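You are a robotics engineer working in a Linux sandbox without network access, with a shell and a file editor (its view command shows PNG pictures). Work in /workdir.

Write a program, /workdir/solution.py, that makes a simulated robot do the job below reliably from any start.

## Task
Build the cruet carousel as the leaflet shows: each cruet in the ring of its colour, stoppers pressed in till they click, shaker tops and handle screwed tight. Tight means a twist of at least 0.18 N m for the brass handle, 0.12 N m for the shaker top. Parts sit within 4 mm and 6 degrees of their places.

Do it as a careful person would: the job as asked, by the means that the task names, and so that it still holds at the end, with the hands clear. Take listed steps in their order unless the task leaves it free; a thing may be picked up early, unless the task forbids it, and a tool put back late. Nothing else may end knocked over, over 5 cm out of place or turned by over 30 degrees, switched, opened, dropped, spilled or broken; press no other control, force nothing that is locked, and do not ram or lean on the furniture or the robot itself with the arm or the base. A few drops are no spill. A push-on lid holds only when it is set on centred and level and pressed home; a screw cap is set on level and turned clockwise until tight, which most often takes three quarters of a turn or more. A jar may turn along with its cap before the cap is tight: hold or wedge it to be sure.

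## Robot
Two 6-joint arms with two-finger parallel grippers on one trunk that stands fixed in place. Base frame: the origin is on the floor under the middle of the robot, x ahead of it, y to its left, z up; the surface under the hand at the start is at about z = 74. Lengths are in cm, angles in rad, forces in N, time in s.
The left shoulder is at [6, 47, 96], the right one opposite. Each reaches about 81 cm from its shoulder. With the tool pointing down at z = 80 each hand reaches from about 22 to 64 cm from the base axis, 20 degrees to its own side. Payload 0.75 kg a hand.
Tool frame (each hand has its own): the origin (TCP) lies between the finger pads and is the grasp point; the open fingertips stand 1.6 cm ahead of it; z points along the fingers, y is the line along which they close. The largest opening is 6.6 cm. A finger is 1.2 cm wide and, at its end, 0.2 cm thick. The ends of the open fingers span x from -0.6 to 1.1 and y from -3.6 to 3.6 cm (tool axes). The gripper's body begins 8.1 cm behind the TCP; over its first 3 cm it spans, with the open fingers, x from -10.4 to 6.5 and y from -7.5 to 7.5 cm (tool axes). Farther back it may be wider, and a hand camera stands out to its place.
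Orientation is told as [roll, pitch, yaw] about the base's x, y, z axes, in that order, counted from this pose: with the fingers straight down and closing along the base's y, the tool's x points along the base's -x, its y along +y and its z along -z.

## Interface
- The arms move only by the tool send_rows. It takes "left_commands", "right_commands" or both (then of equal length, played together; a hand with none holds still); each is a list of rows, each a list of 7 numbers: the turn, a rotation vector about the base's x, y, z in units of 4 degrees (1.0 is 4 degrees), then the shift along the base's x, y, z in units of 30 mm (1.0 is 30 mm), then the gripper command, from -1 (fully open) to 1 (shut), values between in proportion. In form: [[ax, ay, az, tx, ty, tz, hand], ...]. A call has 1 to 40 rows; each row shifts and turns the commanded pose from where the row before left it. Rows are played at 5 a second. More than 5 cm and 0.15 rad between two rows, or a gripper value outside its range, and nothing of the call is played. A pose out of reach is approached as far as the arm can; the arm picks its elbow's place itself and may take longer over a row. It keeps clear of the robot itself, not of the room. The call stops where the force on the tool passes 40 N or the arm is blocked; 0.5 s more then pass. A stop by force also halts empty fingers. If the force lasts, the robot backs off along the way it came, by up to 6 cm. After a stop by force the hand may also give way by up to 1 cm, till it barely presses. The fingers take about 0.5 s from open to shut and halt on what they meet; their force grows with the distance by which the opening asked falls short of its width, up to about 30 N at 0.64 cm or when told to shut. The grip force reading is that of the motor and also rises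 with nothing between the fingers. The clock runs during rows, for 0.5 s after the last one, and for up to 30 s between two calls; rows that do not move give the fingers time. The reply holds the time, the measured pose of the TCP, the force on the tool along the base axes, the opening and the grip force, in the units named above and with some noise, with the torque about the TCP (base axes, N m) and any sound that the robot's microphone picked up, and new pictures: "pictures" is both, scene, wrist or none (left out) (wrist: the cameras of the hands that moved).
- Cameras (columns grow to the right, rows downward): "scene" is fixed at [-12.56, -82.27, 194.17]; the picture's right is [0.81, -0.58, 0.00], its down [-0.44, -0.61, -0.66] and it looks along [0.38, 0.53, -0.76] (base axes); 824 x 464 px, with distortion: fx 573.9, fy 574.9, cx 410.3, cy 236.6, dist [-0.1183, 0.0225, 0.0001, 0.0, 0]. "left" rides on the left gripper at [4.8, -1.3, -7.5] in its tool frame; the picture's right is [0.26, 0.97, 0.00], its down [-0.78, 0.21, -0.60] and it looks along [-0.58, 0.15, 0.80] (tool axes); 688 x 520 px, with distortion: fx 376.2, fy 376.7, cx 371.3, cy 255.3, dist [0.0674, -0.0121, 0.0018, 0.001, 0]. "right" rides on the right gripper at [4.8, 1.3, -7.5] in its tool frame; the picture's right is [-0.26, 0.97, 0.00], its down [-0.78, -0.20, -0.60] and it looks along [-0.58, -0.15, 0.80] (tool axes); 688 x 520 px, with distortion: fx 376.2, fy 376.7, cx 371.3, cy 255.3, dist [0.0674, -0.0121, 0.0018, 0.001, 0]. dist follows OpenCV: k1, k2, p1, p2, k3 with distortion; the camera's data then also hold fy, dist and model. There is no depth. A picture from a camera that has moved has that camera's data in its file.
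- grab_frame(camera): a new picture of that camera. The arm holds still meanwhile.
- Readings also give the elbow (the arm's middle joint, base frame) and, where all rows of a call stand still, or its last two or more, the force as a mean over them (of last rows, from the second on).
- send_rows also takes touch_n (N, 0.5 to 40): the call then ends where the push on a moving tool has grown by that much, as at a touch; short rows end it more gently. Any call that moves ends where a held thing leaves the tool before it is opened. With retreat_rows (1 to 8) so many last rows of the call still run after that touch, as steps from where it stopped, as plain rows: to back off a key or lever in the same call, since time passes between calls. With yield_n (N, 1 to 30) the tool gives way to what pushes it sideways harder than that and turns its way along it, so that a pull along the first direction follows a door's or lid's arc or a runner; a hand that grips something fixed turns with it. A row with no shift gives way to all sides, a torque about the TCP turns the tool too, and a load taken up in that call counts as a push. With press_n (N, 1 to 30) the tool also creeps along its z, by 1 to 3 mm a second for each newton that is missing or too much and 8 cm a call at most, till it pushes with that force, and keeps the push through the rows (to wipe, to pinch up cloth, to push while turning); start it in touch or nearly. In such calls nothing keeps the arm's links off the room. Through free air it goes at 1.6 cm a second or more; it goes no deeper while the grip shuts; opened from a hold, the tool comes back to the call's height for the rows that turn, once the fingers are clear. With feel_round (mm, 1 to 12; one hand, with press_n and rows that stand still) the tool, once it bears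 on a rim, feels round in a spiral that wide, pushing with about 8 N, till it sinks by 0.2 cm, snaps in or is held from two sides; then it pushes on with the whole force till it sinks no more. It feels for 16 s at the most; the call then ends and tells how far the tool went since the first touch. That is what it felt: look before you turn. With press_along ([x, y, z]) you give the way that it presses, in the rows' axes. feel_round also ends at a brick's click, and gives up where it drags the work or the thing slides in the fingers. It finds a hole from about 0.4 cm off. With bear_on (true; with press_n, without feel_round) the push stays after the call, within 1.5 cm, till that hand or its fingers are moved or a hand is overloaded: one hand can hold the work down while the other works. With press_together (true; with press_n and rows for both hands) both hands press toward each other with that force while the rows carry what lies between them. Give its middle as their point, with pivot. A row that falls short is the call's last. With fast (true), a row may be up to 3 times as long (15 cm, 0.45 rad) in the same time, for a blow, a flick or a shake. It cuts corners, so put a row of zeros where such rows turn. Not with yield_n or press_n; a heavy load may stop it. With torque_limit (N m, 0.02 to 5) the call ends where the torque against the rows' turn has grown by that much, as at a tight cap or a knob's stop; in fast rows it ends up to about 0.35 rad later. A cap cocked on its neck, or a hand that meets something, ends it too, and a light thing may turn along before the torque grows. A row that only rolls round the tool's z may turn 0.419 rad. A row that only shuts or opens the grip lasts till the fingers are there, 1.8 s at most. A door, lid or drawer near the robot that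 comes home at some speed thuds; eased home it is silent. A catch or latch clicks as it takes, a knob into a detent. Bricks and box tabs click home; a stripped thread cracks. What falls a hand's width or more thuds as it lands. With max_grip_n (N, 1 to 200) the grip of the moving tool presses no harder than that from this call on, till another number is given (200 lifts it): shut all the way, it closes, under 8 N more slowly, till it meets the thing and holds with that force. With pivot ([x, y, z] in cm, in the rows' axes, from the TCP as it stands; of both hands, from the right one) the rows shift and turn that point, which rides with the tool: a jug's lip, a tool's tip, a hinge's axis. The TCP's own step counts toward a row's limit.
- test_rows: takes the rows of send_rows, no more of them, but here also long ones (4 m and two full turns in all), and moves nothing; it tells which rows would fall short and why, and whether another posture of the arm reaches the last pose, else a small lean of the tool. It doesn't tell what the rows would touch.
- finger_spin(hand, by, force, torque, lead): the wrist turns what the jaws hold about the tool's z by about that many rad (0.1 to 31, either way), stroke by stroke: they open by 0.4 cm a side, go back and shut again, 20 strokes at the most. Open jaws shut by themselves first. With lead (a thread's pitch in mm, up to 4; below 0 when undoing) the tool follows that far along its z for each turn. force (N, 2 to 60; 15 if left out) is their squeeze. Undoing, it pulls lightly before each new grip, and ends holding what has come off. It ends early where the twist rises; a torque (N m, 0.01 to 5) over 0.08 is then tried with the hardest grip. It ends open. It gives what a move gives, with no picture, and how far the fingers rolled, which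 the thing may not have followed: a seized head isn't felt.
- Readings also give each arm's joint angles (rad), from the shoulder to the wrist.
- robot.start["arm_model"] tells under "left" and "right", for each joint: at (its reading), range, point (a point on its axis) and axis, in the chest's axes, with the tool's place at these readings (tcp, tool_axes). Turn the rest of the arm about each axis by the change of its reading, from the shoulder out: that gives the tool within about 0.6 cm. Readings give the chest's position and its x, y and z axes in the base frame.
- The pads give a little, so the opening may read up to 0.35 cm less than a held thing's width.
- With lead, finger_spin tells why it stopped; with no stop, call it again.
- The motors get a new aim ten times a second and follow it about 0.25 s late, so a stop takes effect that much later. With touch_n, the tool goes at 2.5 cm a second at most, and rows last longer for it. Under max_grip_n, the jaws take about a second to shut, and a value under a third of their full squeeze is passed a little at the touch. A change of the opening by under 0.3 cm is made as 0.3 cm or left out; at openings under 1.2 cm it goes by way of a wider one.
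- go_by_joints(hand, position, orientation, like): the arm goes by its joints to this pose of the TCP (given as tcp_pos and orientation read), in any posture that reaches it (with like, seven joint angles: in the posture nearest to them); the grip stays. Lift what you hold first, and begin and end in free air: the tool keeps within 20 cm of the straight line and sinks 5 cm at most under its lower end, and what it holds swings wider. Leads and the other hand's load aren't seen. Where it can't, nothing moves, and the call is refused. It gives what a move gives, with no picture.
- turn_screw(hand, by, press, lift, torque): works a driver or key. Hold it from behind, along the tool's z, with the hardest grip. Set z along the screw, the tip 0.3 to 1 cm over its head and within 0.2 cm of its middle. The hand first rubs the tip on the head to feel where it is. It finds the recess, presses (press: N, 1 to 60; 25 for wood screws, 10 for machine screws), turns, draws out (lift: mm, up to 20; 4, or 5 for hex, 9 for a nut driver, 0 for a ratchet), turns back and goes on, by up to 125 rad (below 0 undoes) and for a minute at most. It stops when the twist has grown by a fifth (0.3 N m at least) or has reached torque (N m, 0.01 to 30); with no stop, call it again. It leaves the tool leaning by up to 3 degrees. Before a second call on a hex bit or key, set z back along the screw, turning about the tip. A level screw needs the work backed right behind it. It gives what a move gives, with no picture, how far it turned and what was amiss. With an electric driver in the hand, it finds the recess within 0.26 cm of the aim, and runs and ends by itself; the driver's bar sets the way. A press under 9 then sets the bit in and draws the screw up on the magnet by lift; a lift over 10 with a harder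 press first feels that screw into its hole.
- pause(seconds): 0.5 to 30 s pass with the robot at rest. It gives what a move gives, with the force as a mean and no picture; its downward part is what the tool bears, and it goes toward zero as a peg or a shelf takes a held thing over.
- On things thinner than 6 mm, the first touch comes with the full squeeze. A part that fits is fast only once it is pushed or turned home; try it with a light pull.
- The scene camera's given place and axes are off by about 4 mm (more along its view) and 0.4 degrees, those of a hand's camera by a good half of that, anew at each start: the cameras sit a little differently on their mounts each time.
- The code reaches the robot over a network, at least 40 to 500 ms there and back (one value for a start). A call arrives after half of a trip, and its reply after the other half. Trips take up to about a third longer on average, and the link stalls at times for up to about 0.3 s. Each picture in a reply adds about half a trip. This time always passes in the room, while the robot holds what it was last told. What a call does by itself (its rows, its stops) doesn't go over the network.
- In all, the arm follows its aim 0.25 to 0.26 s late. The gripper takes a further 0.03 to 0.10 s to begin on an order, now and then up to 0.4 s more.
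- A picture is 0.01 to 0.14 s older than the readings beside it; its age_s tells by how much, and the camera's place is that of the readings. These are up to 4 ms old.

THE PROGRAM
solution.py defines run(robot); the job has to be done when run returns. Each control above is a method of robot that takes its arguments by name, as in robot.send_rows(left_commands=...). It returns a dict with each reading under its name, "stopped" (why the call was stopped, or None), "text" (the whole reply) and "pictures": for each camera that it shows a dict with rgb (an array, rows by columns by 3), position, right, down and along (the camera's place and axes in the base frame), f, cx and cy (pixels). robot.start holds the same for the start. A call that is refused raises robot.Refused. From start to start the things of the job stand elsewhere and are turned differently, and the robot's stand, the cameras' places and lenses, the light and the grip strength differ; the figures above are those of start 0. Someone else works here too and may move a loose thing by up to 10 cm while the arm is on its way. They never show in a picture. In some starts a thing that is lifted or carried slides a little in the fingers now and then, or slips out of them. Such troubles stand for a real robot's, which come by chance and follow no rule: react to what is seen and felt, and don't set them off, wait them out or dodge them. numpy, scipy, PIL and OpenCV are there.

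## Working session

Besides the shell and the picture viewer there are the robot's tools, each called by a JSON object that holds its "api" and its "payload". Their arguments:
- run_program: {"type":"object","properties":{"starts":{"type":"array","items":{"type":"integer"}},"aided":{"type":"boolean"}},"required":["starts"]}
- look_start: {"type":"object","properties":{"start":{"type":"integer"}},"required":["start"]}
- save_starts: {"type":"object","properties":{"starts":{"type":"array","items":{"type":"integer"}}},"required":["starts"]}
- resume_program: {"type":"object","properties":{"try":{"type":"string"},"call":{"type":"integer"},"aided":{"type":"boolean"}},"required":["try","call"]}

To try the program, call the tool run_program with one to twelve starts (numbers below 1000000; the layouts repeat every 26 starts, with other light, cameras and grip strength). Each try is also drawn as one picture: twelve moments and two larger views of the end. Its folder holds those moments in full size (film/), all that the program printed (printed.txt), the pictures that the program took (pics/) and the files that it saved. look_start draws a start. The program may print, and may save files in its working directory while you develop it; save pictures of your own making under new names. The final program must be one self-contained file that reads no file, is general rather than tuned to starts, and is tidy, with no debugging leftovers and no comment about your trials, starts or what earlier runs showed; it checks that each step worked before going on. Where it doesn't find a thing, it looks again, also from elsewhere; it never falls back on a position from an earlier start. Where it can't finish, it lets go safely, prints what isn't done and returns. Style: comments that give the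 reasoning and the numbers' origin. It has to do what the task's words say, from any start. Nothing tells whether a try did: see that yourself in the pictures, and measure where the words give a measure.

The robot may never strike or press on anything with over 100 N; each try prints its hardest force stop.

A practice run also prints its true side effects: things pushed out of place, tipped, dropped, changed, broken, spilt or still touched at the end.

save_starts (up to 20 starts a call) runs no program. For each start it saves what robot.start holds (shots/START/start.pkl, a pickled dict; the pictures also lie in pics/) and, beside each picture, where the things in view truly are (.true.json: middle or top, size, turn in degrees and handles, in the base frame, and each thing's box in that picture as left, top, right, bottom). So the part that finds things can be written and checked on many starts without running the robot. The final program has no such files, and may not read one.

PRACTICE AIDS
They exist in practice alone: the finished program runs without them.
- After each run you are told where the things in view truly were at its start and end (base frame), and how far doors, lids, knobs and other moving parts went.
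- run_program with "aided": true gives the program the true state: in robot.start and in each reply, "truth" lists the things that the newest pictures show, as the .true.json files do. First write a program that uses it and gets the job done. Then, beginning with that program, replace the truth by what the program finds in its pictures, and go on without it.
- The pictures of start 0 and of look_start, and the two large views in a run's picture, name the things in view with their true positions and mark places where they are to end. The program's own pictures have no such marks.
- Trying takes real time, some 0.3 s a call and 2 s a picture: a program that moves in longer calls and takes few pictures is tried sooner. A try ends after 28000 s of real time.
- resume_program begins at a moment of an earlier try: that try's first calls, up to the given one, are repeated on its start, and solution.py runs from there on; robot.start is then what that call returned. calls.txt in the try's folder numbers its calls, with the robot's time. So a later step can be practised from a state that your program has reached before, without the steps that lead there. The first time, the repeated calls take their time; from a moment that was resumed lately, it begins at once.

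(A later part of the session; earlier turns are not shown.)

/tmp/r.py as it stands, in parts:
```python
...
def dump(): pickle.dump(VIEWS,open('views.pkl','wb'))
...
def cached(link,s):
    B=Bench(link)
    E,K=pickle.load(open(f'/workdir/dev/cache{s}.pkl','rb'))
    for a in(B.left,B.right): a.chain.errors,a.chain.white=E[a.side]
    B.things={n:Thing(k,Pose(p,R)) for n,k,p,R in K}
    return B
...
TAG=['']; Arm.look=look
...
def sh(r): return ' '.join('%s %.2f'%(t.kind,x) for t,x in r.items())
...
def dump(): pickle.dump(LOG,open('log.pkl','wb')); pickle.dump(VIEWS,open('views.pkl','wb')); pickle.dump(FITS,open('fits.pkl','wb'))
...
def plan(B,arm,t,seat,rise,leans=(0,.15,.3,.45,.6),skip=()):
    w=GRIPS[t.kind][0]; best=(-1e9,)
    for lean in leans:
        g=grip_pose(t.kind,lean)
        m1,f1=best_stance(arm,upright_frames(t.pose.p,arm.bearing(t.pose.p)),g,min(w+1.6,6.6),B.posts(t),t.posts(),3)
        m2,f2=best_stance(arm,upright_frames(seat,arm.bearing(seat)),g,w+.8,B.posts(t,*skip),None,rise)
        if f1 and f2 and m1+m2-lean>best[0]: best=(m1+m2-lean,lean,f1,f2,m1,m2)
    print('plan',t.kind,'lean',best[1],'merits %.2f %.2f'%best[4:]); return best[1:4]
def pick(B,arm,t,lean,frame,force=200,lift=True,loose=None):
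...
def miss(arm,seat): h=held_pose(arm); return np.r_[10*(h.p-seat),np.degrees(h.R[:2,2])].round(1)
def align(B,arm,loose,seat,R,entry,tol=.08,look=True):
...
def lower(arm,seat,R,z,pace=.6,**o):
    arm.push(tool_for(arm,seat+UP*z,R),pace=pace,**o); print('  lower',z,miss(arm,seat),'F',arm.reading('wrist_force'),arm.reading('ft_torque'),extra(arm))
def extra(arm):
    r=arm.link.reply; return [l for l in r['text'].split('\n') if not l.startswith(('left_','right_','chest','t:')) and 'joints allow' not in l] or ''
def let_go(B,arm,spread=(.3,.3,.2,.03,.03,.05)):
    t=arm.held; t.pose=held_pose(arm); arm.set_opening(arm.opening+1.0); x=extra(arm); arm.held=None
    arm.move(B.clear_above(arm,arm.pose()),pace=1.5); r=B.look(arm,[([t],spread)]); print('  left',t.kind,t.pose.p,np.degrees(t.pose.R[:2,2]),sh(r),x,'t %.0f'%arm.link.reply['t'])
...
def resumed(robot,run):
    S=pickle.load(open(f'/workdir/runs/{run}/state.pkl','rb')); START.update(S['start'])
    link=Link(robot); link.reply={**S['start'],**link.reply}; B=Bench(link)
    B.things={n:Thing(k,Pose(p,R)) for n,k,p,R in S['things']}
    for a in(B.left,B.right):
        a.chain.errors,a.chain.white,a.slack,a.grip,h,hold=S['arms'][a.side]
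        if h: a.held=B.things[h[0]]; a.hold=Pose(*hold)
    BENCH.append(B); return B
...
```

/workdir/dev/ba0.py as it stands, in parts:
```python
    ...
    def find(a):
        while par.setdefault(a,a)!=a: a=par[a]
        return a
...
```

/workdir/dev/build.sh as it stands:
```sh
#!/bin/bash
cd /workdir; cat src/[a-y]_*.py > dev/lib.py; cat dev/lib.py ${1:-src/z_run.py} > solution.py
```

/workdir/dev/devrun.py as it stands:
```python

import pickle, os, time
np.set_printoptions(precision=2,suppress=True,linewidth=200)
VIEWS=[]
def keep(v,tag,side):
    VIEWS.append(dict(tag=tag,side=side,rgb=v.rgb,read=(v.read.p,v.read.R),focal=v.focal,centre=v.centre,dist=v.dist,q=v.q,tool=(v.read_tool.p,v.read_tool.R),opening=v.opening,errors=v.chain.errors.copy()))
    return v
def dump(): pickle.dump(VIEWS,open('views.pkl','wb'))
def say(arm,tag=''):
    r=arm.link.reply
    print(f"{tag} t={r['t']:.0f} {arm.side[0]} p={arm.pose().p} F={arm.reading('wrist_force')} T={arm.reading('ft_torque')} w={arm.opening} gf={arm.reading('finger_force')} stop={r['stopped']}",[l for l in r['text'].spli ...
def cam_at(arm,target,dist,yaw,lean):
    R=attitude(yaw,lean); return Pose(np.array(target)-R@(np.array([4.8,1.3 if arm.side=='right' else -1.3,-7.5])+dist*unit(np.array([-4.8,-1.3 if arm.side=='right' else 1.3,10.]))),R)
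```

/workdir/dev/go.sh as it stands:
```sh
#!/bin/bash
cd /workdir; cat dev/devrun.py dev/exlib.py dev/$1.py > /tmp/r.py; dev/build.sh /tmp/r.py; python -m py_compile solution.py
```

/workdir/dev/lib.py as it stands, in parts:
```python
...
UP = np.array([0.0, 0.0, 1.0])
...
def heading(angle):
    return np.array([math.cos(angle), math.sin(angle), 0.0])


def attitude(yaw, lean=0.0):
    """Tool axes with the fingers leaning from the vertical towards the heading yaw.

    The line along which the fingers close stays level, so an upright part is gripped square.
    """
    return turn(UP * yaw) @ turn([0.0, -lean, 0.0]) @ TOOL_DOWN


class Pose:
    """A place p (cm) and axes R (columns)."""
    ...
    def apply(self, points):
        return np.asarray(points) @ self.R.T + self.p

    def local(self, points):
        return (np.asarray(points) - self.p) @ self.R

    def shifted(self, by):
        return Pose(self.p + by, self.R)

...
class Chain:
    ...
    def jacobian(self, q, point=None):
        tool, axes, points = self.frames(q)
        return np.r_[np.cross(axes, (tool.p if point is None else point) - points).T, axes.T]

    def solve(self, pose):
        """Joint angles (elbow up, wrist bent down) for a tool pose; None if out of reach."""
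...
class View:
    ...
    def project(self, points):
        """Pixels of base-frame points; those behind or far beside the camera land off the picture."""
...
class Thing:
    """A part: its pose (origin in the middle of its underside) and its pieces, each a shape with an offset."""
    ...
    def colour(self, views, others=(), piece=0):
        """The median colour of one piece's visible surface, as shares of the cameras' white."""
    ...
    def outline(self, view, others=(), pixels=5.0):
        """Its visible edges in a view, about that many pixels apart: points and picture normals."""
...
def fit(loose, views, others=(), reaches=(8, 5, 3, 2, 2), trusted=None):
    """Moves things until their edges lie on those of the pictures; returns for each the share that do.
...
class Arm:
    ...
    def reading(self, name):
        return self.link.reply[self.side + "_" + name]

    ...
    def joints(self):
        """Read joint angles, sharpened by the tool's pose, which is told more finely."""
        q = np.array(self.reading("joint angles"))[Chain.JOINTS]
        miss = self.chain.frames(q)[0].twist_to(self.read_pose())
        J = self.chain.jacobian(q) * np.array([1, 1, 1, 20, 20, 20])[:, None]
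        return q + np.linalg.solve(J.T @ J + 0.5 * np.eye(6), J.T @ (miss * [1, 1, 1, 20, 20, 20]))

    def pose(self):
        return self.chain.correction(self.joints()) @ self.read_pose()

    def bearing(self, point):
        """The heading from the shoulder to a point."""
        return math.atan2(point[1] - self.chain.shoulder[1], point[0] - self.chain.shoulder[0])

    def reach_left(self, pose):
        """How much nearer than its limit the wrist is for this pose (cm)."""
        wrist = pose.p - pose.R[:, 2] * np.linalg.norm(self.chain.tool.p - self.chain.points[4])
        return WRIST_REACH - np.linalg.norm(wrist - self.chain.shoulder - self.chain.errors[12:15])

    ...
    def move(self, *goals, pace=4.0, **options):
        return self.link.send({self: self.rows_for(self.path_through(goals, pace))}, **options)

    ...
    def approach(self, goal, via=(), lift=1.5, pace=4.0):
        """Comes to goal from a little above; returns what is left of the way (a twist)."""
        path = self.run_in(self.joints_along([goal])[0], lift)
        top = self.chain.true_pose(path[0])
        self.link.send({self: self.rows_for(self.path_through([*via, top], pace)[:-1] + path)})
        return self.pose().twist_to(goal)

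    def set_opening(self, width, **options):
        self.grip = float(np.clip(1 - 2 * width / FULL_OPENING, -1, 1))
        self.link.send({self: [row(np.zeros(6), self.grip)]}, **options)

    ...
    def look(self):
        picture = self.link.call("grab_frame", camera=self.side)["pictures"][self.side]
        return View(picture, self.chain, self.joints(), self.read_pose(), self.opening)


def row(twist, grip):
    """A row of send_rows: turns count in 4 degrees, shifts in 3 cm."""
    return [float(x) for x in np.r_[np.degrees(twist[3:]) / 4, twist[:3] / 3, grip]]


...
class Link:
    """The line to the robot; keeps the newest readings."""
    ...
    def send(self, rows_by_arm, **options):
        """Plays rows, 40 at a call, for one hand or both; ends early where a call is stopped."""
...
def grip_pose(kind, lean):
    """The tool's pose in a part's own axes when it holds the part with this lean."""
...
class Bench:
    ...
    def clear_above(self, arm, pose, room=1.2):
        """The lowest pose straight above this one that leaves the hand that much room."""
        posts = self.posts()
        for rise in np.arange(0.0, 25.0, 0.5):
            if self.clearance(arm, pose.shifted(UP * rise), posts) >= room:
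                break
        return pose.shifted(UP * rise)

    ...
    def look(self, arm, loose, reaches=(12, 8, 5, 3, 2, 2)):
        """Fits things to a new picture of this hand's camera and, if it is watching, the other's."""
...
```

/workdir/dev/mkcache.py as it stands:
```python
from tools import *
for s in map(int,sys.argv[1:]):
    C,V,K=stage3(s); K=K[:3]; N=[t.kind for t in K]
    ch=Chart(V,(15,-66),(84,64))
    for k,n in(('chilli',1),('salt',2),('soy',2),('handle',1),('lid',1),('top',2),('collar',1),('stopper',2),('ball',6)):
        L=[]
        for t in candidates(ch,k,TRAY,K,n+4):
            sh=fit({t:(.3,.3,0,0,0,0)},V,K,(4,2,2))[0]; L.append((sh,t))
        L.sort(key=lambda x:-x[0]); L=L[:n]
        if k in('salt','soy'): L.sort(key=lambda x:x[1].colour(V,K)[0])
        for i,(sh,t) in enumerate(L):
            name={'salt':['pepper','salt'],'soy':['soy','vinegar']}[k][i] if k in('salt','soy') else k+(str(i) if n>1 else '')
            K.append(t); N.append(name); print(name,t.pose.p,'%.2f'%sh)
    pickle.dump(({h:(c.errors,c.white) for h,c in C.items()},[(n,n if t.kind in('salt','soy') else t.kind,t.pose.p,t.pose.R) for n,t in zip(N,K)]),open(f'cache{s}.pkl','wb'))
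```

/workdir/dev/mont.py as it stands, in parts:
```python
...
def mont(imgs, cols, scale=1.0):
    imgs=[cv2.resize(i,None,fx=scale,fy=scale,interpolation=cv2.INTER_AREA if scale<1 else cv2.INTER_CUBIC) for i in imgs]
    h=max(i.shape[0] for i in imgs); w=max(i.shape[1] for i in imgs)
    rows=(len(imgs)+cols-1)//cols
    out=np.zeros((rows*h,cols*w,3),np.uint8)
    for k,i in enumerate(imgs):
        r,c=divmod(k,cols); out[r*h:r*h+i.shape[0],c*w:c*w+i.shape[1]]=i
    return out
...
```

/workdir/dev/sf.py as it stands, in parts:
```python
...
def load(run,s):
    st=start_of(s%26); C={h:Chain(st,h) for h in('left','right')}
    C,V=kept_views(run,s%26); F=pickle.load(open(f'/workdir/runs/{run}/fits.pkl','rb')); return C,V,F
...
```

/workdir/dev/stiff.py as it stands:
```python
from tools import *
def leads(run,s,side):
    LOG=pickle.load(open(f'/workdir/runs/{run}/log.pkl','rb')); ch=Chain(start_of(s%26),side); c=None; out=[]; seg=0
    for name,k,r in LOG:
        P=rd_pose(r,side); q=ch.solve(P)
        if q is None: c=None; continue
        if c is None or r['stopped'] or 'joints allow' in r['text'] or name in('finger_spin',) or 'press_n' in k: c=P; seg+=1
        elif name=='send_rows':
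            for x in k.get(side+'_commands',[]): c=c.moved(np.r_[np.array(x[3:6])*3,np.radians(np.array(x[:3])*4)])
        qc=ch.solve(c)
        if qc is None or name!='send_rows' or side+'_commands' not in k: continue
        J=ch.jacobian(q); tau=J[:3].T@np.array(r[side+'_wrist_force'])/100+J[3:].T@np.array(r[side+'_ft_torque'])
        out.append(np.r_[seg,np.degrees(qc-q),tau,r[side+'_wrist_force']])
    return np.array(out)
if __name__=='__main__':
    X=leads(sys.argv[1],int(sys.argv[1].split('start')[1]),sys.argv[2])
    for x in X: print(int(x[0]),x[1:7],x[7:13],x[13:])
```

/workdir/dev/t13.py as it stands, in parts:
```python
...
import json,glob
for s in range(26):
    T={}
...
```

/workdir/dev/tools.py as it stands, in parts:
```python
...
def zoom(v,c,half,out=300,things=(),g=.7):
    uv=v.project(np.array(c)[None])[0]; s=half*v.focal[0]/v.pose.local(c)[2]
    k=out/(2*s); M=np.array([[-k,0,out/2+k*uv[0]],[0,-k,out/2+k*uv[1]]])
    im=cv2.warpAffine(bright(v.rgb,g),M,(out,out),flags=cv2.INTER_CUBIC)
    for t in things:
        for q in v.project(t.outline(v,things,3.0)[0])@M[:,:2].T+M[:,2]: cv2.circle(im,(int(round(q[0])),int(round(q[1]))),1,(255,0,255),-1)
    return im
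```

{"api": "resume_program", "payload": {"try": "014_start1", "call": 233}}

```text
start 1: the program ran to its end; ended at 474 s after 84 calls; force stops 0; side effects: none; picture: runs/015_start1/film.png
truly, at the start (base frame, cm): carousel foot middle [36.4, -3.1, 78.6], turned 101.0 degrees; ball cage middle [48.6, -39.0, 75.4], turned -90.0 degrees; steel ball middle [33.0, 38.5, 75.5], turned 161.0 degrees; steel ball middle [28.9, 33.7, 75.5], turned -120.0 degrees; steel ball middle [26.3, 28.8, 75.5], turned -90.0 degrees; steel ball middle [26.3, 24.2, 75.5], turned -90.0 degrees; steel ball middle [26.3, 19.6, 75.5], turned -90.0 degrees; steel ball middle [26.3, 15.0, 75.5], turned -90.0 degrees; bamboo platter middle [43.3, 22.7, 76.1], turned -90.0 degrees; brass collar middle [39.4, 38.8, 74.9], turned -94.0 degrees; soy bottle middle [51.9, -27.0, 78.3], turned 170.0 degrees; vinegar bottle middle [37.8, -43.1, 78.3], turned 108.0 degrees; chilli pot middle [44.3, -20.3, 76.9], turned -90.0 degrees; chilli pot lid middle [38.9, -28.9, 75.9], turned -105.0 degrees; salt shaker middle [45.1, -28.9, 77.5], turned 72.0 degrees; pepper shaker middle [37.8, -18.7, 77.5], turned 8.0 degrees
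truly, at the end (base frame, cm): carousel foot middle [31.3, -5.6, 78.6], turned 101.0 degrees; ball cage middle [31.3, -5.6, 76.5], turned -45.0 degrees; bamboo platter middle [31.3, -5.7, 79.2], turned -120.0 degrees; brass collar middle [31.3, -5.6, 81.3], turned -133.0 degrees; soy bottle middle [51.9, -27.0, 78.3], turned 170.0 degrees; vinegar bottle middle [37.8, -43.1, 78.3], turned 108.0 degrees; chilli pot middle [44.3, -20.3, 76.9], turned -90.0 degrees; chilli pot lid middle [38.9, -28.9, 75.9], turned -105.0 degrees; salt shaker middle [45.1, -28.9, 77.5], turned 72.0 degrees; pepper shaker middle [37.8, -18.7, 77.5], turned 8.0 degrees; brass handle middle [31.3, -5.6, 84.9], turned -31.0 degrees; bottle stopper middle [31.1, -18.4, 75.7], turned -45.0 degrees; bottle stopper middle [52.6, -19.9, 75.7], turned 26.0 degrees; shaker top middle [36.2, -36.5, 75.3], turned 104.0 degrees; shaker top middle [26.7, -40.9, 75.3], turned -113.0 degrees; cruet tray middle [39.8, -31.5, 74.6], turned -90.0 degrees
h 7.53 (0.43)
0 turned 169 [-0.47, 0.17, 0.04] [0.3, 2.8, 2.6] 2.19  h 6.98 (0.39)
1 turned 169 [-0.5, 0.22, 0.09] [2.3, 6.6, 4.6] 2.22  h 5.97 (0.38)
2 turned 169 [-0.39, 0.06, 0.06] [0.7, 2.4, 1.0] 2.25  h 5.27 (0.38)
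3 turned 169 [-0.4, 0.08, 0.07] [1.9, 5.6, 1.5] 2.22  h 4.77 (0.38)
4 turned 169 [-0.49, 0.16, 0.04] [2.8, 6.3, 3.4] 2.25  h 4.02 (0.39)
5 turned 169 [-0.51, 0.18, 0.07] [0.0, 4.5, 2.7] 2.28  h 3.51 (0.38)
6 turned 169 [-0.52, 0.27, 0.03] [1.0, 7.1, 4.4] 2.31  h 2.69 (0.38)
7 turned 170 [-0.51, 0.25, 0.07] [2.1, 7.1, 3.5] 2.34  h 2.23 (0.37)
8 turned 169 [-0.33, 0.12, 0.07] [1.7, 4.1, 1.4] 2.31  h 1.66 (0.35)
9 turned 169 [-0.45, 0.17, 0.01] [-0.6, 3.0, 5.7] 2.46  h 0.97 (0.36)
10 turned 169 [-0.57, 0.23, 0.08] [2.8, 7.1, 2.3] 2.31  h 0.40 (0.38)
11 turned 169 [-0.39, 0.18, 0.06] [2.1, 5.7, 4.1] 2.46  h -0.07 (0.40)
more 2.7 [0.18, 0.02, 0.01] [-1.2, -1.9, -1.3] 3.54 
more 2.9 [0.21, -0.07, -0.03] [-3.7, -5.7, -1.0] 3.54 
more 2.3 [0.11, -0.1, 0.04] [-1.8, -1.9, -0.3] 3.54 
more 3.4 [0.21, -0.06, -0.01] [0.6, 0.1, -1.2] 3.54 
more 2.5 [0.18, -0.02, 0.02] [0.3, 0.1, -0.8] 3.54 
more 3.2 [0.2, -0.05, 0.02] [0.0, -0.4, -0.5] 3.54 
h 0.51 (0.36)
```

```bash
cd /workdir/dev; sed -i "s/    for name,k,r in LOG:/    for name,k,r in LOG:\n        if side+'_tcp_pos' not in r: continue/" stiff.py; python stiff.py 014_start1 left | head -14
cat > ex12.py <<'E'
def go(robot):
    B=resumed(robot,'015_start1'); T=B.things; L,R=B.left,B.right; foot=T['foot']; t=T['handle']; B.observer=L; link=B.link
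    TAG[0]='screw'; R.held=None
    def roll(a,n,**o):
        q0=R.joints()[5]; link.send({R:[row(np.r_[0,0,0,0,0,a/n],R.grip)]*n+[row(np.zeros(6),R.grip)]*3},**o); return np.degrees(R.joints()[5]-q0)
    R.set_opening(0,max_grip_n=200); tot=0;cmd=0
    for k in range(34):
        a=-.07; d=roll(a,1); tot+=d; cmd-=np.degrees(a); print('%.0f lag %.2f'%(tot,cmd-tot),R.reading('ft_torque')[2],R.opening,extra(R),end=' | ')
    R.set_opening(3.6); B.look(R,[([t],(.03,.03,.3,0,0,0))]); print(t.pose.p); print(list(link.reply))
E
./go.sh ex12; tail -1 ../runs/015_start1/calls.txt
```

```text
1 [0. 0. 0. 0. 0. 0.] [-0.02  2.77  3.03 -0.09  1.52 -0.03] [-3.5  7.4 -4.2]
2 [0. 0. 0. 0. 0. 0.] [ 0.72 -0.41 -0.66  0.14 -0.34 -0.04] [ 0.  -2.7  0.7]
3 [0. 0. 0. 0. 0. 0.] [ 0.32 -1.   -0.78  0.03 -0.18 -0.02] [ 0.1 -1.4  1.8]
4 [0. 0. 0. 0. 0. 0.] [-0.06 -0.12 -0.21 -0.07 -0.04 -0.03] [ 0.6 -0.9  0.4]
5 [0. 0. 0. 0. 0. 0.] [ 0.18 -0.43 -0.53 -0.04 -0.2  -0.09] [ 0.6 -1.6  0.8]
6 [0. 0. 0. 0. 0. 0.] [ 0.07  0.18  0.5  -0.08  0.45 -0.05] [-0.8  1.5  0.1]
7 [0. 0. 0. 0. 0. 0.] [-0.46  0.01  0.01 -0.23  0.04 -0.02] [0.8 0.2 0.1]
8 [0. 0. 0. 0. 0. 0.] [-0.26 -5.49 -4.03 -0.1  -1.02 -0.02] [ 2.6 -4.2  9.3]
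9 [0. 0. 0. 0. 0. 0.] [ 0.1  -6.15 -4.26  0.07 -0.97  0.02] [ 1.6 -3.7 10.4]
10 [0. 0. 0. 0. 0. 0.] [-0.16 -8.46 -6.55  0.04 -2.05 -0.01] [ 4.  -7.4 13.6]
11 [0. 0. 0. 0. 0. 0.] [-0.43 -0.24 -3.89 -0.17 -3.34 -0.04] [  8.3 -15.1  -2.1]
12 [0. 0. 0. 0. 0. 0.] [ 0.04  0.29 -1.66  0.02 -1.67 -0.04] [ 3.6 -7.3 -1.9]
13 [0. 0. 0. 0. 0. 0.] [-0.43  2.13  0.92 -0.22 -0.22 -0.05] [ 1.3 -0.8 -4. ]
14 [0. 0. 0. 0. 0. 0.] [ 0.08  0.34 -1.71  0.01 -0.98  0.  ] [ 2.6 -6.2 -0.6]
317 473.8 s grab_frame
```

{"api": "resume_program", "payload": {"try": "015_start1", "call": 317}}

```text
start 1: the program ran to its end; ended at 531 s after 38 calls; force stops 0; side effects: none; picture: runs/016_start1/film.png
truly, at the start (base frame, cm): carousel foot middle [36.4, -3.1, 78.6], turned 101.0 degrees; ball cage middle [48.6, -39.0, 75.4], turned -90.0 degrees; steel ball middle [33.0, 38.5, 75.5], turned 161.0 degrees; steel ball middle [28.9, 33.7, 75.5], turned -120.0 degrees; steel ball middle [26.3, 28.8, 75.5], turned -90.0 degrees; steel ball middle [26.3, 24.2, 75.5], turned -90.0 degrees; steel ball middle [26.3, 19.6, 75.5], turned -90.0 degrees; steel ball middle [26.3, 15.0, 75.5], turned -90.0 degrees; bamboo platter middle [43.3, 22.7, 76.1], turned -90.0 degrees; brass collar middle [39.4, 38.8, 74.9], turned -94.0 degrees; soy bottle middle [51.9, -27.0, 78.3], turned 170.0 degrees; vinegar bottle middle [37.8, -43.1, 78.3], turned 108.0 degrees; chilli pot middle [44.3, -20.3, 76.9], turned -90.0 degrees; chilli pot lid middle [38.9, -28.9, 75.9], turned -105.0 degrees; salt shaker middle [45.1, -28.9, 77.5], turned 72.0 degrees; pepper shaker middle [37.8, -18.7, 77.5], turned 8.0 degrees
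truly, at the end (base frame, cm): carousel foot middle [31.3, -5.6, 78.6], turned 101.0 degrees; ball cage middle [31.3, -5.5, 76.5], turned -45.0 degrees; bamboo platter middle [31.3, -5.6, 79.2], turned -120.0 degrees; brass collar middle [31.3, -5.6, 81.3], turned -146.0 degrees; soy bottle middle [51.9, -27.0, 78.3], turned 170.0 degrees; vinegar bottle middle [37.8, -43.1, 78.3], turned 108.0 degrees; chilli pot middle [44.3, -20.3, 76.9], turned -90.0 degrees; chilli pot lid middle [38.9, -28.9, 75.9], turned -105.0 degrees; salt shaker middle [45.1, -28.9, 77.5], turned 72.0 degrees; pepper shaker middle [37.8, -18.7, 77.5], turned 8.0 degrees; brass handle middle [31.3, -5.6, 84.9], turned -164.0 degrees; bottle stopper middle [31.1, -18.4, 75.7], turned -45.0 degrees; bottle stopper middle [52.6, -19.9, 75.7], turned 26.0 degrees; shaker top middle [36.2, -36.5, 75.3], turned 104.0 degrees; shaker top middle [26.7, -40.9, 75.3], turned -113.0 degrees; cruet tray middle [39.8, -31.5, 74.6], turned -90.0 degrees
3 lag 0.52 0.07 2.49  | 7 lag 0.69 0.04 2.49  | 11 lag 0.88 0.09 2.49  | 16 lag 0.33 0.05 2.49  | 19 lag 0.97 0.06 2.49  | 23 lag 0.89 0.06 2.49  | 27 lag 0.95 0.05 2.49  | 31 lag 0.87 0.08 2.49  | 35 lag 1.00 0.06 2.49  | 39 lag 1.36 0.07 2.49  | 43 lag 1.25 0.07 2.49  | 47 lag 1.19 0.1 2.49  | 51 lag 1.19 0.06 2.49  | 55 lag 1.30 0.05 2.49  | 58 lag 1.76 0.02 2.49  | 63 lag 1.65 0.05 2.49  | 66 lag 1.72 0.07 2.49  | 71 lag 1.63 0.07 2.49  | 74 lag 1.97 0.07 2.49  | 78 lag 2.08 0.03 2.49  | 82 lag 2.26 0.08 2.49  | 86 lag 2.00 0.09 2.49  | 90 lag 1.85 0.1 2.49  | 94 lag 2.28 0.09 2.49  | 98 lag 2.09 0.12 2.49  | 102 lag 2.55 0.1 2.49  | 106 lag 2.13 0.08 2.49  | 110 lag 2.64 0.13 2.49  | 114 lag 2.57 0.13 2.49  | 118 lag 2.69 0.09 2.49  | 121 lag 2.96 0.14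 2.49  | 125 lag 3.24 0.19 2.49  | 129 lag 3.50 0.22 2.49  | 133 lag 3.71 0.26 2.49  | [32.13 -5.73 81.76]
['stopped', 'text', 't', 'left_tcp_pos', 'left_orientation', 'left_wrist_force', 'left_ft_torque', 'left_grip_width', 'left_finger_force', 'left_joint angles', 'left_elbow', 'right_tcp_pos', 'right_orientation', 'right_wrist_force', 'right_ft_torque', 'right_grip_width', 'right_finger_force', 'right_joint angles', 'right_elbow', 'chest position', 'chest axes', 'arm_model', 'taken', 'pictures', 'left_mean force', 'right_mean force', "right joints allow a turn about the tool's z of"]
```

```bash
cd /workdir/dev; sed -i "s/ or 'joints allow' in r\['text'\]//" stiff.py; python stiff.py 014_start1 left | head -14; python stiff.py 011_start1 left 2>/dev/null | tail -1
python - <<'E'
s=open('ex12.py').read().replace('015_start1','016_start1').replace('range(34)','range(26)').replace("; print(list(link.reply))","")
open('ex12.py','w').write(s)
E
./go.sh ex12; tail -1 ../runs/016_start1/calls.txt
```

```text
1 [0. 0. 0. 0. 0. 0.] [-0.02  2.77  3.03 -0.09  1.52 -0.03] [-3.5  7.4 -4.2]
1 [-0.19  0.46  1.57  0.14 -1.06 -0.13] [ 0.72 -0.41 -0.66  0.14 -0.34 -0.04] [ 0.  -2.7  0.7]
1 [-0.15  0.44  1.74  0.43 -0.96  0.  ] [ 0.32 -1.   -0.78  0.03 -0.18 -0.02] [ 0.1 -1.4  1.8]
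1 [-0.12  0.74  1.12  0.36 -0.66  0.05] [-0.06 -0.12 -0.21 -0.07 -0.04 -0.03] [ 0.6 -0.9  0.4]
1 [-0.24  0.98  0.91  0.39 -0.71 -0.22] [ 0.18 -0.43 -0.53 -0.04 -0.2  -0.09] [ 0.6 -1.6  0.8]
1 [-0.07  0.41  1.58  0.38 -1.02  0.04] [ 0.07  0.18  0.5  -0.08  0.45 -0.05] [-0.8  1.5  0.1]
1 [-0.11  0.52  1.33  0.4  -0.92  0.  ] [-0.46  0.01  0.01 -0.23  0.04 -0.02] [0.8 0.2 0.1]
1 [-0.13  0.86  1.78  0.33 -0.76 -0.25] [-0.26 -5.49 -4.03 -0.1  -1.02 -0.02] [ 2.6 -4.2  9.3]
1 [-0.13  1.23  1.87  0.36 -0.59 -0.27] [ 0.1  -6.15 -4.26  0.07 -0.97  0.02] [ 1.6 -3.7 10.4]
1 [-0.13  1.46  1.91  0.23 -0.29 -0.27] [-0.16 -8.46 -6.55  0.04 -2.05 -0.01] [ 4.  -7.4 13.6]
1 [-0.03 -1.32  1.7   0.31 -0.45 -0.14] [-0.43 -0.24 -3.89 -0.17 -3.34 -0.04] [  8.3 -15.1  -2.1]
1 [-0.05 -1.19  1.54  0.28 -0.83 -0.1 ] [ 0.04  0.29 -1.66  0.02 -1.67 -0.04] [ 3.6 -7.3 -1.9]
1 [-0.19 -1.57  1.57  0.27 -0.8   0.17] [-0.43  2.13  0.92 -0.22 -0.22 -0.05] [ 1.3 -0.8 -4. ]
1 [-0.07 -0.26  2.08  0.14 -1.8   0.01] [ 0.08  0.34 -1.71  0.01 -0.98  0.  ] [ 2.6 -6.2 -0.6]
355 530.8 s grab_frame
```

{"api": "resume_program", "payload": {"try": "016_start1", "call": 355}}

```text
start 1: the program ran to its end; ended at 576 s after 30 calls; force stops 0; side effects: none; picture: runs/017_start1/film.png
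truly, at the start (base frame, cm): carousel foot middle [36.4, -3.1, 78.6], turned 101.0 degrees; ball cage middle [48.6, -39.0, 75.4], turned -90.0 degrees; steel ball middle [33.0, 38.5, 75.5], turned 161.0 degrees; steel ball middle [28.9, 33.7, 75.5], turned -120.0 degrees; steel ball middle [26.3, 28.8, 75.5], turned -90.0 degrees; steel ball middle [26.3, 24.2, 75.5], turned -90.0 degrees; steel ball middle [26.3, 19.6, 75.5], turned -90.0 degrees; steel ball middle [26.3, 15.0, 75.5], turned -90.0 degrees; bamboo platter middle [43.3, 22.7, 76.1], turned -90.0 degrees; brass collar middle [39.4, 38.8, 74.9], turned -94.0 degrees; soy bottle middle [51.9, -27.0, 78.3], turned 170.0 degrees; vinegar bottle middle [37.8, -43.1, 78.3], turned 108.0 degrees; chilli pot middle [44.3, -20.3, 76.9], turned -90.0 degrees; chilli pot lid middle [38.9, -28.9, 75.9], turned -105.0 degrees; salt shaker middle [45.1, -28.9, 77.5], turned 72.0 degrees; pepper shaker middle [37.8, -18.7, 77.5], turned 8.0 degrees
truly, at the end (base frame, cm): carousel foot middle [31.3, -5.6, 78.6], turned 100.0 degrees; ball cage middle [31.3, -5.5, 76.5], turned -45.0 degrees; bamboo platter middle [31.3, -5.6, 79.2], turned -121.0 degrees; brass collar middle [31.3, -5.6, 81.3], turned -168.0 degrees; soy bottle middle [51.9, -27.0, 78.3], turned 170.0 degrees; vinegar bottle middle [37.8, -43.1, 78.3], turned 108.0 degrees; chilli pot middle [44.3, -20.3, 76.9], turned -90.0 degrees; chilli pot lid middle [38.9, -28.9, 75.9], turned -105.0 degrees; salt shaker middle [45.1, -28.9, 77.5], turned 72.0 degrees; pepper shaker middle [37.8, -18.7, 77.5], turned 8.0 degrees; brass handle middle [31.3, -5.6, 84.8], turned 163.0 degrees; bottle stopper middle [31.1, -18.4, 75.7], turned -45.0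 degrees; bottle stopper middle [52.6, -19.9, 75.7], turned 26.0 degrees; shaker top middle [36.2, -36.5, 75.3], turned 104.0 degrees; shaker top middle [26.7, -40.9, 75.3], turned -113.0 degrees; cruet tray middle [39.8, -31.5, 74.6], turned -90.0 degrees
2 lag 1.52 0.22 2.49  | 7 lag 1.49 0.23 2.49  | 10 lag 1.83 0.29 2.49  | 14 lag 1.73 0.25 2.49  | 18 lag 1.97 0.27 2.49  | 23 lag 1.53 0.25 2.49  | 27 lag 1.51 0.25 2.49  | 30 lag 2.14 0.31 2.49  | 34 lag 2.57 0.4 2.49  | 37 lag 3.10 0.52 2.49  | 42 lag 2.58 0.41 2.49  | 46 lag 2.00 0.35 2.49  | 51 lag 1.58 0.3 2.49  | 54 lag 1.69 0.35 2.49  | 58 lag 2.49 0.4 2.49  | 62 lag 2.40 0.43 2.49  | 65 lag 2.70 0.54 2.49  | 70 lag 2.17 0.39 2.49  | 75 lag 1.59 0.39 2.49  | 79 lag 0.86 0.22 2.49  | 83 lag 1.36 0.33 2.49  | 86 lag 2.08 0.48 2.49  | 90 lag 2.63 0.51 2.49  | 95 lag 1.74 0.4 2.49  | 99 lag 0.91 0.37 2.49  | 104 lag 0.53 0.32 2.49  | [32.12 -5.75 81.73]
```

```bash
cd /workdir
cat > dev/ex13.py <<'E'
def go(robot):
    B=resumed(robot,'017_start1'); T=B.things; L,R=B.left,B.right; foot=T['foot']; pl=T['platter']; link=B.link
    stack=[T[n] for n in('platter','foot','collar','handle')]
    R.move(B.clear_above(R,R.pose())); B.observer=L; TAG[0]='rings'
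    v=[R.look(),L.look()]; print(sh(fit([(stack,(.1,.1,0,0,0,.1))],v,T.values())))
    cols=[pl.colour(v,T.values(),k+1) for k in range(5)]; print(cols); k0=int(np.argmin(np.sum(cols,axis=1)))
    for i,n in sorted(enumerate(('soy','vinegar','chilli','salt','pepper')),key=lambda x:'pcsv'.find(x[1][0])):
        TAG[0]=n; t=T[n]; seat=lambda: pl.pose.apply(pl.pieces[(k0+i)%5+1][1]+UP*1.03); B.observer=None
        lean,f1,f2=plan(B,R,t,seat(),3); pick(B,R,t,lean,f1); B.observer=L; Rr=(f2@grip_pose(n,lean)).R
        align(B,R,[(stack,(.1,.1,0,0,0,.1))],seat,Rr,.77,tol=.16)
        lower(R,seat(),Rr,-.25); let_go(B,R,(.15,.15,.1,.02,.02,0)); print('  vs seat',10*(t.pose.p-seat())); stack.append(t)
    for n,host,z,entry in(('lid','chilli',4.12,.68),('stopper0','soy',6.72,.9)):
        TAG[0]=n; t=T[n]; h=T[host]; seat=lambda: h.pose.apply(UP*z); B.observer=None
        lean,f1,f2=plan(B,R,t,seat(),3,skip=(h,)); pick(B,R,t,lean,f1); B.observer=L; Rr=(f2@grip_pose(t.kind,lean)).R
        align(B,R,[(stack,(.1,.1,0,0,0,.1)),([h],(.06,.06,0,0,0,0))],seat,Rr,entry,tol=.1)
        for zz in(entry-.5,-.2): lower(R,seat(),Rr,zz)
        print(sh(B.look(R,[([t],(.1,.1,.2,.03,.03,0)),([h],(.1,.1,0,.02,.02,0))])),miss(R,seat()))
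        if n=='lid': let_go(B,R); stack.append(t)
E
dev/go.sh ex13; tail -1 runs/017_start1/calls.txt
```

```text
385 575.5 s grab_frame
```

{"api": "resume_program", "payload": {"try": "017_start1", "call": 385}}

```text
start 1: the program crashed; ended at 576 s after 0 calls; force stops 0; side effects: none; picture: runs/018_start1/film.png
truly, at the start (base frame, cm): carousel foot middle [36.4, -3.1, 78.6], turned 101.0 degrees; ball cage middle [48.6, -39.0, 75.4], turned -90.0 degrees; steel ball middle [33.0, 38.5, 75.5], turned 161.0 degrees; steel ball middle [28.9, 33.7, 75.5], turned -120.0 degrees; steel ball middle [26.3, 28.8, 75.5], turned -90.0 degrees; steel ball middle [26.3, 24.2, 75.5], turned -90.0 degrees; steel ball middle [26.3, 19.6, 75.5], turned -90.0 degrees; steel ball middle [26.3, 15.0, 75.5], turned -90.0 degrees; bamboo platter middle [43.3, 22.7, 76.1], turned -90.0 degrees; brass collar middle [39.4, 38.8, 74.9], turned -94.0 degrees; soy bottle middle [51.9, -27.0, 78.3], turned 170.0 degrees; vinegar bottle middle [37.8, -43.1, 78.3], turned 108.0 degrees; chilli pot middle [44.3, -20.3, 76.9], turned -90.0 degrees; chilli pot lid middle [38.9, -28.9, 75.9], turned -105.0 degrees; salt shaker middle [45.1, -28.9, 77.5], turned 72.0 degrees; pepper shaker middle [37.8, -18.7, 77.5], turned 8.0 degrees
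truly, at the end (base frame, cm): carousel foot middle [31.3, -5.6, 78.6], turned 100.0 degrees; ball cage middle [31.3, -5.5, 76.5], turned -45.0 degrees; bamboo platter middle [31.3, -5.6, 79.2], turned -121.0 degrees; brass collar middle [31.3, -5.6, 81.3], turned -168.0 degrees; soy bottle middle [51.9, -27.0, 78.3], turned 170.0 degrees; vinegar bottle middle [37.8, -43.1, 78.3], turned 108.0 degrees; chilli pot middle [44.3, -20.3, 76.9], turned -90.0 degrees; chilli pot lid middle [38.9, -28.9, 75.9], turned -105.0 degrees; salt shaker middle [45.1, -28.9, 77.5], turned 72.0 degrees; pepper shaker middle [37.8, -18.7, 77.5], turned 8.0 degrees; brass handle middle [31.3, -5.6, 84.8], turned 163.0 degrees; bottle stopper middle [31.1, -18.4, 75.7], turned -45.0 degrees; bottle stopper middle [52.6, -19.9, 75.7], turned 26.0 degrees; shaker top middle [36.2, -36.5, 75.3], turned 104.0 degrees; shaker top middle [26.7, -40.9, 75.3], turned -113.0 degrees; cruet tray middle [39.8, -31.5, 74.6], turned -90.0 degrees
Traceback (most recent call last):
  File "solution.py", line 1272, in run
    try: go(robot)
         ~~^^^^^^^
  File "solution.py", line 1282, in go
    R.move(B.clear_above(R,R.pose())); B.observer=L; TAG[0]='rings'
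    ~~~~~~^^^^^^^^^^^^^^^^^^^^^^^^^^^
  File "solution.py", line 965, in move
    return self.link.send({self: self.rows_for(self.path_through(goals, pace))}, **options)
                                               ~~~~~~~~~~~~~~~~~^^^^^^^^^^^^^
  File "solution.py", line 962, in path_through
    return self.joints_along(poses[1:])
           ~~~~~~~~~~~~~~~~~^^^^^^^^^^^
  File "solution.py", line 939, in joints_along
    raise Trouble("the %s hand can't reach %s" % (self.side, np.round(pose.p, 1)))
<run_path>.Trouble: the right hand can't reach [32.  -5.7 90.7]
```

```bash
cd /workdir; sed -i "s/    R.move(B.clear_above(R,R.pose())); B.observer=L/    link.send({R:[row(np.r_[0,0,0,0,0,.37],R.grip)]*8}); R.move(B.clear_above(R,R.pose())); B.observer=L/" dev/ex13.py; dev/go.sh ex13
```

```text
(no output)
```

{"api": "resume_program", "payload": {"try": "017_start1", "call": 385}}

```text
start 1: the program ran to its end; ended at 764 s after 130 calls; force stops 0; side effects: tt vinegar top is still touched; picture: runs/019_start1/film.png
truly, at the start (base frame, cm): carousel foot middle [36.4, -3.1, 78.6], turned 101.0 degrees; ball cage middle [48.6, -39.0, 75.4], turned -90.0 degrees; steel ball middle [33.0, 38.5, 75.5], turned 161.0 degrees; steel ball middle [28.9, 33.7, 75.5], turned -120.0 degrees; steel ball middle [26.3, 28.8, 75.5], turned -90.0 degrees; steel ball middle [26.3, 24.2, 75.5], turned -90.0 degrees; steel ball middle [26.3, 19.6, 75.5], turned -90.0 degrees; steel ball middle [26.3, 15.0, 75.5], turned -90.0 degrees; bamboo platter middle [43.3, 22.7, 76.1], turned -90.0 degrees; brass collar middle [39.4, 38.8, 74.9], turned -94.0 degrees; soy bottle middle [51.9, -27.0, 78.3], turned 170.0 degrees; vinegar bottle middle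 [37.8, -43.1, 78.3], turned 108.0 degrees; chilli pot middle [44.3, -20.3, 76.9], turned -90.0 degrees; chilli pot lid middle [38.9, -28.9, 75.9], turned -105.0 degrees; salt shaker middle [45.1, -28.9, 77.5], turned 72.0 degrees; pepper shaker middle [37.8, -18.7, 77.5], turned 8.0 degrees
truly, at the end (base frame, cm): carousel foot middle [31.3, -5.6, 78.6], turned 100.0 degrees; ball cage middle [31.3, -5.5, 76.5], turned -45.0 degrees; bamboo platter middle [31.3, -5.6, 79.2], turned -120.0 degrees; brass collar middle [31.3, -5.6, 81.3], turned -167.0 degrees; soy bottle middle [37.3, -9.0, 82.3], turned -150.0 degrees; vinegar bottle middle [36.4, -1.2, 82.4], turned -173.0 degrees; chilli pot middle [28.5, 0.5, 81.1], turned -60.0 degrees; chilli pot lid middle [28.6, 0.5, 84.2], turned -70.0 degrees; salt shaker middle [24.5, -6.4, 81.8], turned 97.0 degrees; pepper shaker middle [30.0, -12.2, 81.6], turned 21.0 degrees; brass handle middle [31.3, -5.6, 84.8], turned 164.0 degrees; bottle stopper middle [37.5, -8.4, 87.4], turned 46.0 degrees; shaker top middle [36.2, -36.5, 75.3], turned 104.0 degrees; shaker top middle [26.7, -40.9, 75.3], turned -113.0 degrees; cruet tray middle [39.8, -31.5, 74.6], turned -90.0 degrees; carousel leaflet middle [70.9, -3.7, 87.3], turned -95.0 degrees
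1 -0.6  0.6 -0.1 -0.1  0. ] w 3.87
  look salt 0.36 platter 0.28 foot 0.00 collar 0.22 handle 0.36 pepper 0.22 chilli 0.27 soy 0.25 target [-0.19 -1.35  0.  ] hold [ 0.7 -0.3 -0.  -0.1  0.3  0. ] miss [ 1.1 -0.8 20.1  0.   0.2]
  appr [ 0.1 -0.9 11.1 -0.2 -0.1]
  lower -0.25 [-1.1 -0.4 -0.1  0.2  0.1] F [-1.3, -1.9, 6.0] [-0.19, 0.0, 0.0] 
  left salt [25.2  -6.39 78.68] [ 0.07 -0.15] salt 0.43  t 686
  vs seat [-0.81  0.04  0.82]
plan vinegar lean 0 merits 1.24 1.07
pick vinegar moved [-0.21  0.01  0.  ] 0.46 appr [-2.7  1.3  2.1] desc [ 1.7 -0.7 -3.5] fin [-1.3 -0.2  1. ] w 3.84
  held vinegar 0.24 [-0.1 -1.3  0.   0.6 -0.1  0. ] w 3.84
  look vinegar 0.32 platter 0.35 foot 0.00 collar 0.26 handle 0.38 pepper 0.35 chilli 0.32 soy 0.33 salt 0.19 target [-0.03  0.02  0.  ] hold [ 0.2  0.3  0.  -0.7 -0.3  0. ] miss [ 1.2 -3.  13.   1.2 -0.5]
  appr [1.9 0.3 9.4 0.  0.1]  appr [ 0.3 -0.1  8.1  0.2 -0. ]
  lower -0.25 [ 0.1  0.1 -0.3 -0.  -0.3] F [1.0, 1.2, 1.7] [-0.14, 0.16, -0.04] 
  left vinegar [37.06 -1.18 78.71] [-0.05 -0.06] vinegar 0.54  t 714
  vs seat [-0.07 -1.18  0.88]
plan lid lean 0 merits 1.24 1.18
pick lid moved [ 0.14 -0.02  0.  ] 0.48 appr [ 0.6  0.5 -1.8] desc [ 1.1 -0.6 -3.1] fin [1.3 0.3 1.3] w 1.26
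  held lid 0.55 [-0.4 -1.6 -0.7  0.6 -0.5  0. ] w 1.26
  look lid 0.47 platter 0.34 foot 0.00 collar 0.31 handle 0.30 pepper 0.22 chilli 0.48 soy 0.00 salt 0.28 vinegar 0.27 target [-0.17 -0.34  0.  ] hold [ 1.   0.5  1.  -0.3  0.6  0. ] miss [ 3.5 -1.  11.9  0.1  0.5]
  appr [ 0.   0.1 13.8  0.1 -0.1]
  lower 0.18000000000000005 [-0.3 -1.   0.1  0.1  0.2] F [1.6, 2.1, 3.2] [-0.17, 0.19, 0.0] 
  lower -0.2 [ 0.1 -0.6 -0.9  0.1  0.1] F [0.5, -0.5, 7.1] [-0.23, 0.17, -0.03] 
lid 0.47 chilli 0.47 [ 0.  -0.  -0.4 -0.2 -0.3]
  left lid [29.33  0.49 82.88] [-2.52 -1.07] lid 0.17  t 742
plan stopper lean 0 merits 1.16 1.24
pick stopper moved [0.05 0.14 0.  ] 0.55 appr [ 3.9 -4.2  0.2] desc [-0.9  2.3 -1.8] fin [-1.8 -0.7 -1.6] w 2.04
  held stopper 0.75 [-0.4 -0.6  0.3 -0.  -1.   0. ] w 2.04
  look stopper 0.60 platter 0.33 foot 0.00 collar 0.31 handle 0.42 pepper 0.16 chilli 0.22 soy 0.23 salt 0.22 vinegar 0.34 lid 0.20 target [ 0.01 -0.94  0.  ] hold [ 0.8  0.1  0.9 -0.1  0.5  0. ] miss [ 1.4  1.2 26.   0.1 -0.2]
  appr [-0.5  0.8 10.9  0.   0. ]
  lower 0.4 [ 0.1  1.8  7.1 -0.2 -0.2] F [1.3, 1.2, 4.8] [-0.2, 0.06, 0.0] 
  lower -0.2 [ 2.   4.2  6.7 -0.5 -0.9] F [2.6, 3.0, 10.8] [-0.23, 0.19, 0.03] 
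stopper 0.66 soy 0.48 [ 2.2  5.9  7.1 -0.5 -0.2]
```

```bash
cd /workdir; head -34 runs/019_start1/printed.txt | cut -c1-220
```

```text
platter 0.51 foot 0.00 collar 0.49 handle 0.49
[array([0.16, 0.16, 0.15]), array([0.61, 0.17, 0.12]), array([0.33, 0.58, 0.41]), array([0.97, 1.01, 0.98]), array([0.18, 0.27, 0.43])]
plan pepper lean 0 merits 1.24 1.24
pick pepper moved [-0.24 -0.25  0.  ] 0.38 appr [ 0.6 -0.4  0.8] desc [ 1.8 -1.3 -3.5] fin [-1.   0.3 -0.5] w 3.81
  held pepper 0.16 [ 0.5 -0.7 -0.8  0.2  0.   0. ] w 3.81
  look pepper 0.31 platter 0.40 foot 0.00 collar 0.22 handle 0.32 target [-0.57 -0.22  0.  ] hold [ 0.1 -1.   0.   0.2 -0.3 -0. ] miss [ 3.3  1.3 18.8 -0.3 -0.4]
  appr [-0.8 -0.3 11.3 -0.  -0. ]
  lower -0.25 [ 0.6  1.7  0.4 -0.2 -0.4] F [0.9, -0.9, 6.7] [-0.25, 0.05, 0.04] 
  left pepper [ 30.65 -12.2   78.56] [0.43 0.41] pepper 0.42  t 603
  vs seat [ 1.02  1.62 -0.45]
plan chilli lean 0 merits 1.24 1.13
pick chilli moved [-0.12  0.12  0.  ] 0.49 appr [ 0.9  1.2 -1.8] desc [ 1.1 -0.1 -2.6] fin [1.6 0.6 1.6] w 3.9
  held chilli 0.34 [-1.7 -1.  -0.3  1.1 -1.5  0. ] w 3.9
  look chilli 0.43 platter 0.32 foot 0.00 collar 0.29 handle 0.28 pepper 0.00 target [-0.11  0.29  0.  ] hold [ 1.7  0.9  0.1 -1.2  1.9 -0. ] miss [ 2.5 -0.8 18.4  1.7  0.9]
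  appr [-2.1 -1.6 11.5 -0.  -0.2]  appr [-1.1 -2.5  8.3  0.2  0.4]  appr [-1.2 -1.8 11.1 -0.   0.1]  appr [ 2.2 -0.4 12.1  0.1 -0.2]  appr [-1.1 -0.6 13.6 -0.1 -0.1]
  lower -0.25 [-0.4 -0.4 -0.   0.2  0.2] F [-4.4, -8.1, 9.7] [-0.39, 0.08, -0.06] 
  left chilli [29.23  0.47 78.61] [0.73 0.45] chilli 0.54  t 636
  vs seat [-0.75 -0.68  0.07]
plan soy lean 0 merits 1.24 1.19
pick soy moved [-0.31  0.13  0.  ] 0.49 appr [ 1.9 -1.1  2.3] desc [ 0.6  1.4 -3.9] fin [1.4 1.7 2.9] w 3.84
  held soy 0.21 [-0.3 -1.4  0.3  0.8  0.   0. ] w 3.84
  look soy 0.30 platter 0.37 foot 0.00 collar 0.22 handle 0.40 pepper 0.31 chilli 0.49 target [-0.42 -0.28  0.  ] hold [ 0.6 -0.1 -0.7  0.2 -0.1 -0. ] miss [ 4.   2.2 25.3 -0.4 -1.3]
  appr [ 0.3  0.2 11.4  0.2 -0. ]
  lower -0.25 [ 1.1  2.1 -0.3 -0.5 -0.3] F [3.3, 2.5, 9.8] [-0.25, 0.26, 0.0] 
  left soy [37.97 -8.91 78.66] [0.18 0.24] soy 0.52  t 661
  vs seat [0.49 1.77 0.35]
plan salt lean 0 merits 1.24 1.22
pick salt moved [-0.09  0.17  0.  ] 0.53 appr [ 0.4 -3.7  0.5] desc [-1.4  0.  -2.9] fin [-0.5  0.4  0.3] w 3.87
  held salt 0.48 [-0.1 -0.6  0.6 -0.1 -0.1  0. ] w 3.87
  look salt 0.36 platter 0.28 foot 0.00 collar 0.22 handle 0.36 pepper 0.22 chilli 0.27 soy 0.25 target [-0.19 -1.35  0.  ] hold [ 0.7 -0.3 -0.  -0.1  0.3  0. ] miss [ 1.1 -0.8 20.1  0.   0.2]
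  appr [ 0.1 -0.9 11.1 -0.2 -0.1]
  lower -0.25 [-1.1 -0.4 -0.1  0.2  0.1] F [-1.3, -1.9, 6.0] [-0.19, 0.0, 0.0] 
  left salt [25.2  -6.39 78.68] [ 0.07 -0.15] salt 0.43  t 686
  vs seat [-0.81  0.04  0.82]
```

```bash
cd /workdir; cat > dev/ex14.py <<'E'
def go(robot):
    link=Link(robot); s=1 if robot.start['right_tcp_pos']==START1 else 24; print(s)
    B=cached(link,s); a=B.right; f=B.things['foot'].pose.p
    a.grip=1.; g=Pose(f+6.8*heading(a.bearing(f)+math.pi)+UP*(1.55+1.6),attitude(a.bearing(f),0)); print(a.reach_left(g))
    a.approach(g.shifted(UP*.5),via=[g.shifted(UP*14)]); a.move(g.shifted(-UP*.8),pace=.3); q=a.joints(); c=np.zeros(6); out=[]
    J=a.chain.jacobian(q); rng=np.random.default_rng(0)
    base=np.linalg.solve(J,np.r_[-.5*heading(a.bearing(f))-UP,0,0,0])
    seq=[base*k for k in(0,.3,.6,.9,1.2,.9,.6,.9)]+[base*.9+np.radians(np.eye(6)[j]*m*k) for j,m in enumerate((.5,.6,.9,1.5,1.2,1.5)) for k in(1,.5,0,-.5,-1,0)]
    for d in seq:
        link.send({a:[row(J@(d-c),1)]+[row(np.zeros(6),1)]*3}); c=d
        out.append((d,a.joints()-q,a.chain.jacobian(a.joints()),a.reading('wrist_force'),a.reading('ft_torque'),link.reply.get('right_mean force')))
    pickle.dump(out,open('out.pkl','wb')); print(link.reply['text'])
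    a.move(g.shifted(UP*3))
START1=pickle.load(open('/workdir/shots/1/start.pkl','rb'))['right_tcp_pos']
E
sed -i 's/robot.start\[.right_tcp_pos.\]==START1/np.allclose(robot.start["right_tcp_pos"],START1,atol=.1)/' dev/ex14.py; dev/go.sh ex14; cd dev; sed -i 's/fit({t:(.3,.3,0,0,0,0)},V,K,(4,2,2))\[0\]/fit([([t],(.3,.3,0,0,0,0))],V,K,(4,2,2))[t]/' mkcache.py; python mkcache.py 24 | tr '\n' ';'; cat > zz.py <<'E'
"""zz.py run half i j ..: zooms round the first fitted thing"""
from sf import *
run=sys.argv[1]; C,V,F=load(run,int(run.split('start')[1])); ims=[]; half=float(sys.argv[2])
for i in sys.argv[3:]:
    n,k,T=F[int(i.rstrip('x'))]; TT=[Thing(kd,Pose(p,R)) for kd,p,R,_ in T]; A=[t for t,x in zip(TT,T) if x[3]]
    for v in V[n-k:n]:
        c=A[0].pose.p+UP*.3; im=zoom(v,c,half,375); 
        if i[-1]!='x':
            uv=v.project(c[None])[0]; kk=375/(2*half*v.focal[0]/v.pose.local(c)[2])
            for t in A:
                for q in 187.5-(v.project(t.outline(v,TT,3.)[0])-uv)*kk: cv2.circle(im,(int(round(q[0])),int(round(q[1]))),1,(255,0,255),-1)
        ims.append(im)
cv2.imwrite('/workdir/v/a.png',mont(ims,4))
E
python zz.py 019_start1 3.2 -2 -1 -5 -2x
```

```text
chilli [ 49.29 -15.7   74.5 ] 0.56;pepper [ 42.99 -13.95  74.5 ] 0.52;salt [ 49.23 -23.1   74.5 ] 0.61;soy [ 57.19 -16.75  74.5 ] 0.46;vinegar [ 55.8  -24.17  74.5 ] 0.55;handle [53.82 41.74 74.5 ] 0.59;lid [ 40.95 -23.05  74.5 ] 0.54;top0 [ 37.83 -36.12  74.5 ] 0.64;top1 [ 30.59 -27.97  74.5 ] 0.63;collar [44.63 43.92 74.5 ] 0.61;stopper0 [ 39.53 -41.09  74.5 ] 0.58;stopper1 [ 36.1  -13.76  74.5 ] 0.50;ball0 [31.62 24.42 74.5 ] 0.53;ball1 [31.6  19.88 74.5 ] 0.42;ball2 [31.67 33.7  74.5 ] 0.40;ball3 [46.88 39.82 74.5 ] 0.37;ball4 [38.67 41.26 74.5 ] 0.37;ball5 [35.42 32.69 74.5 ] 0.28;
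```

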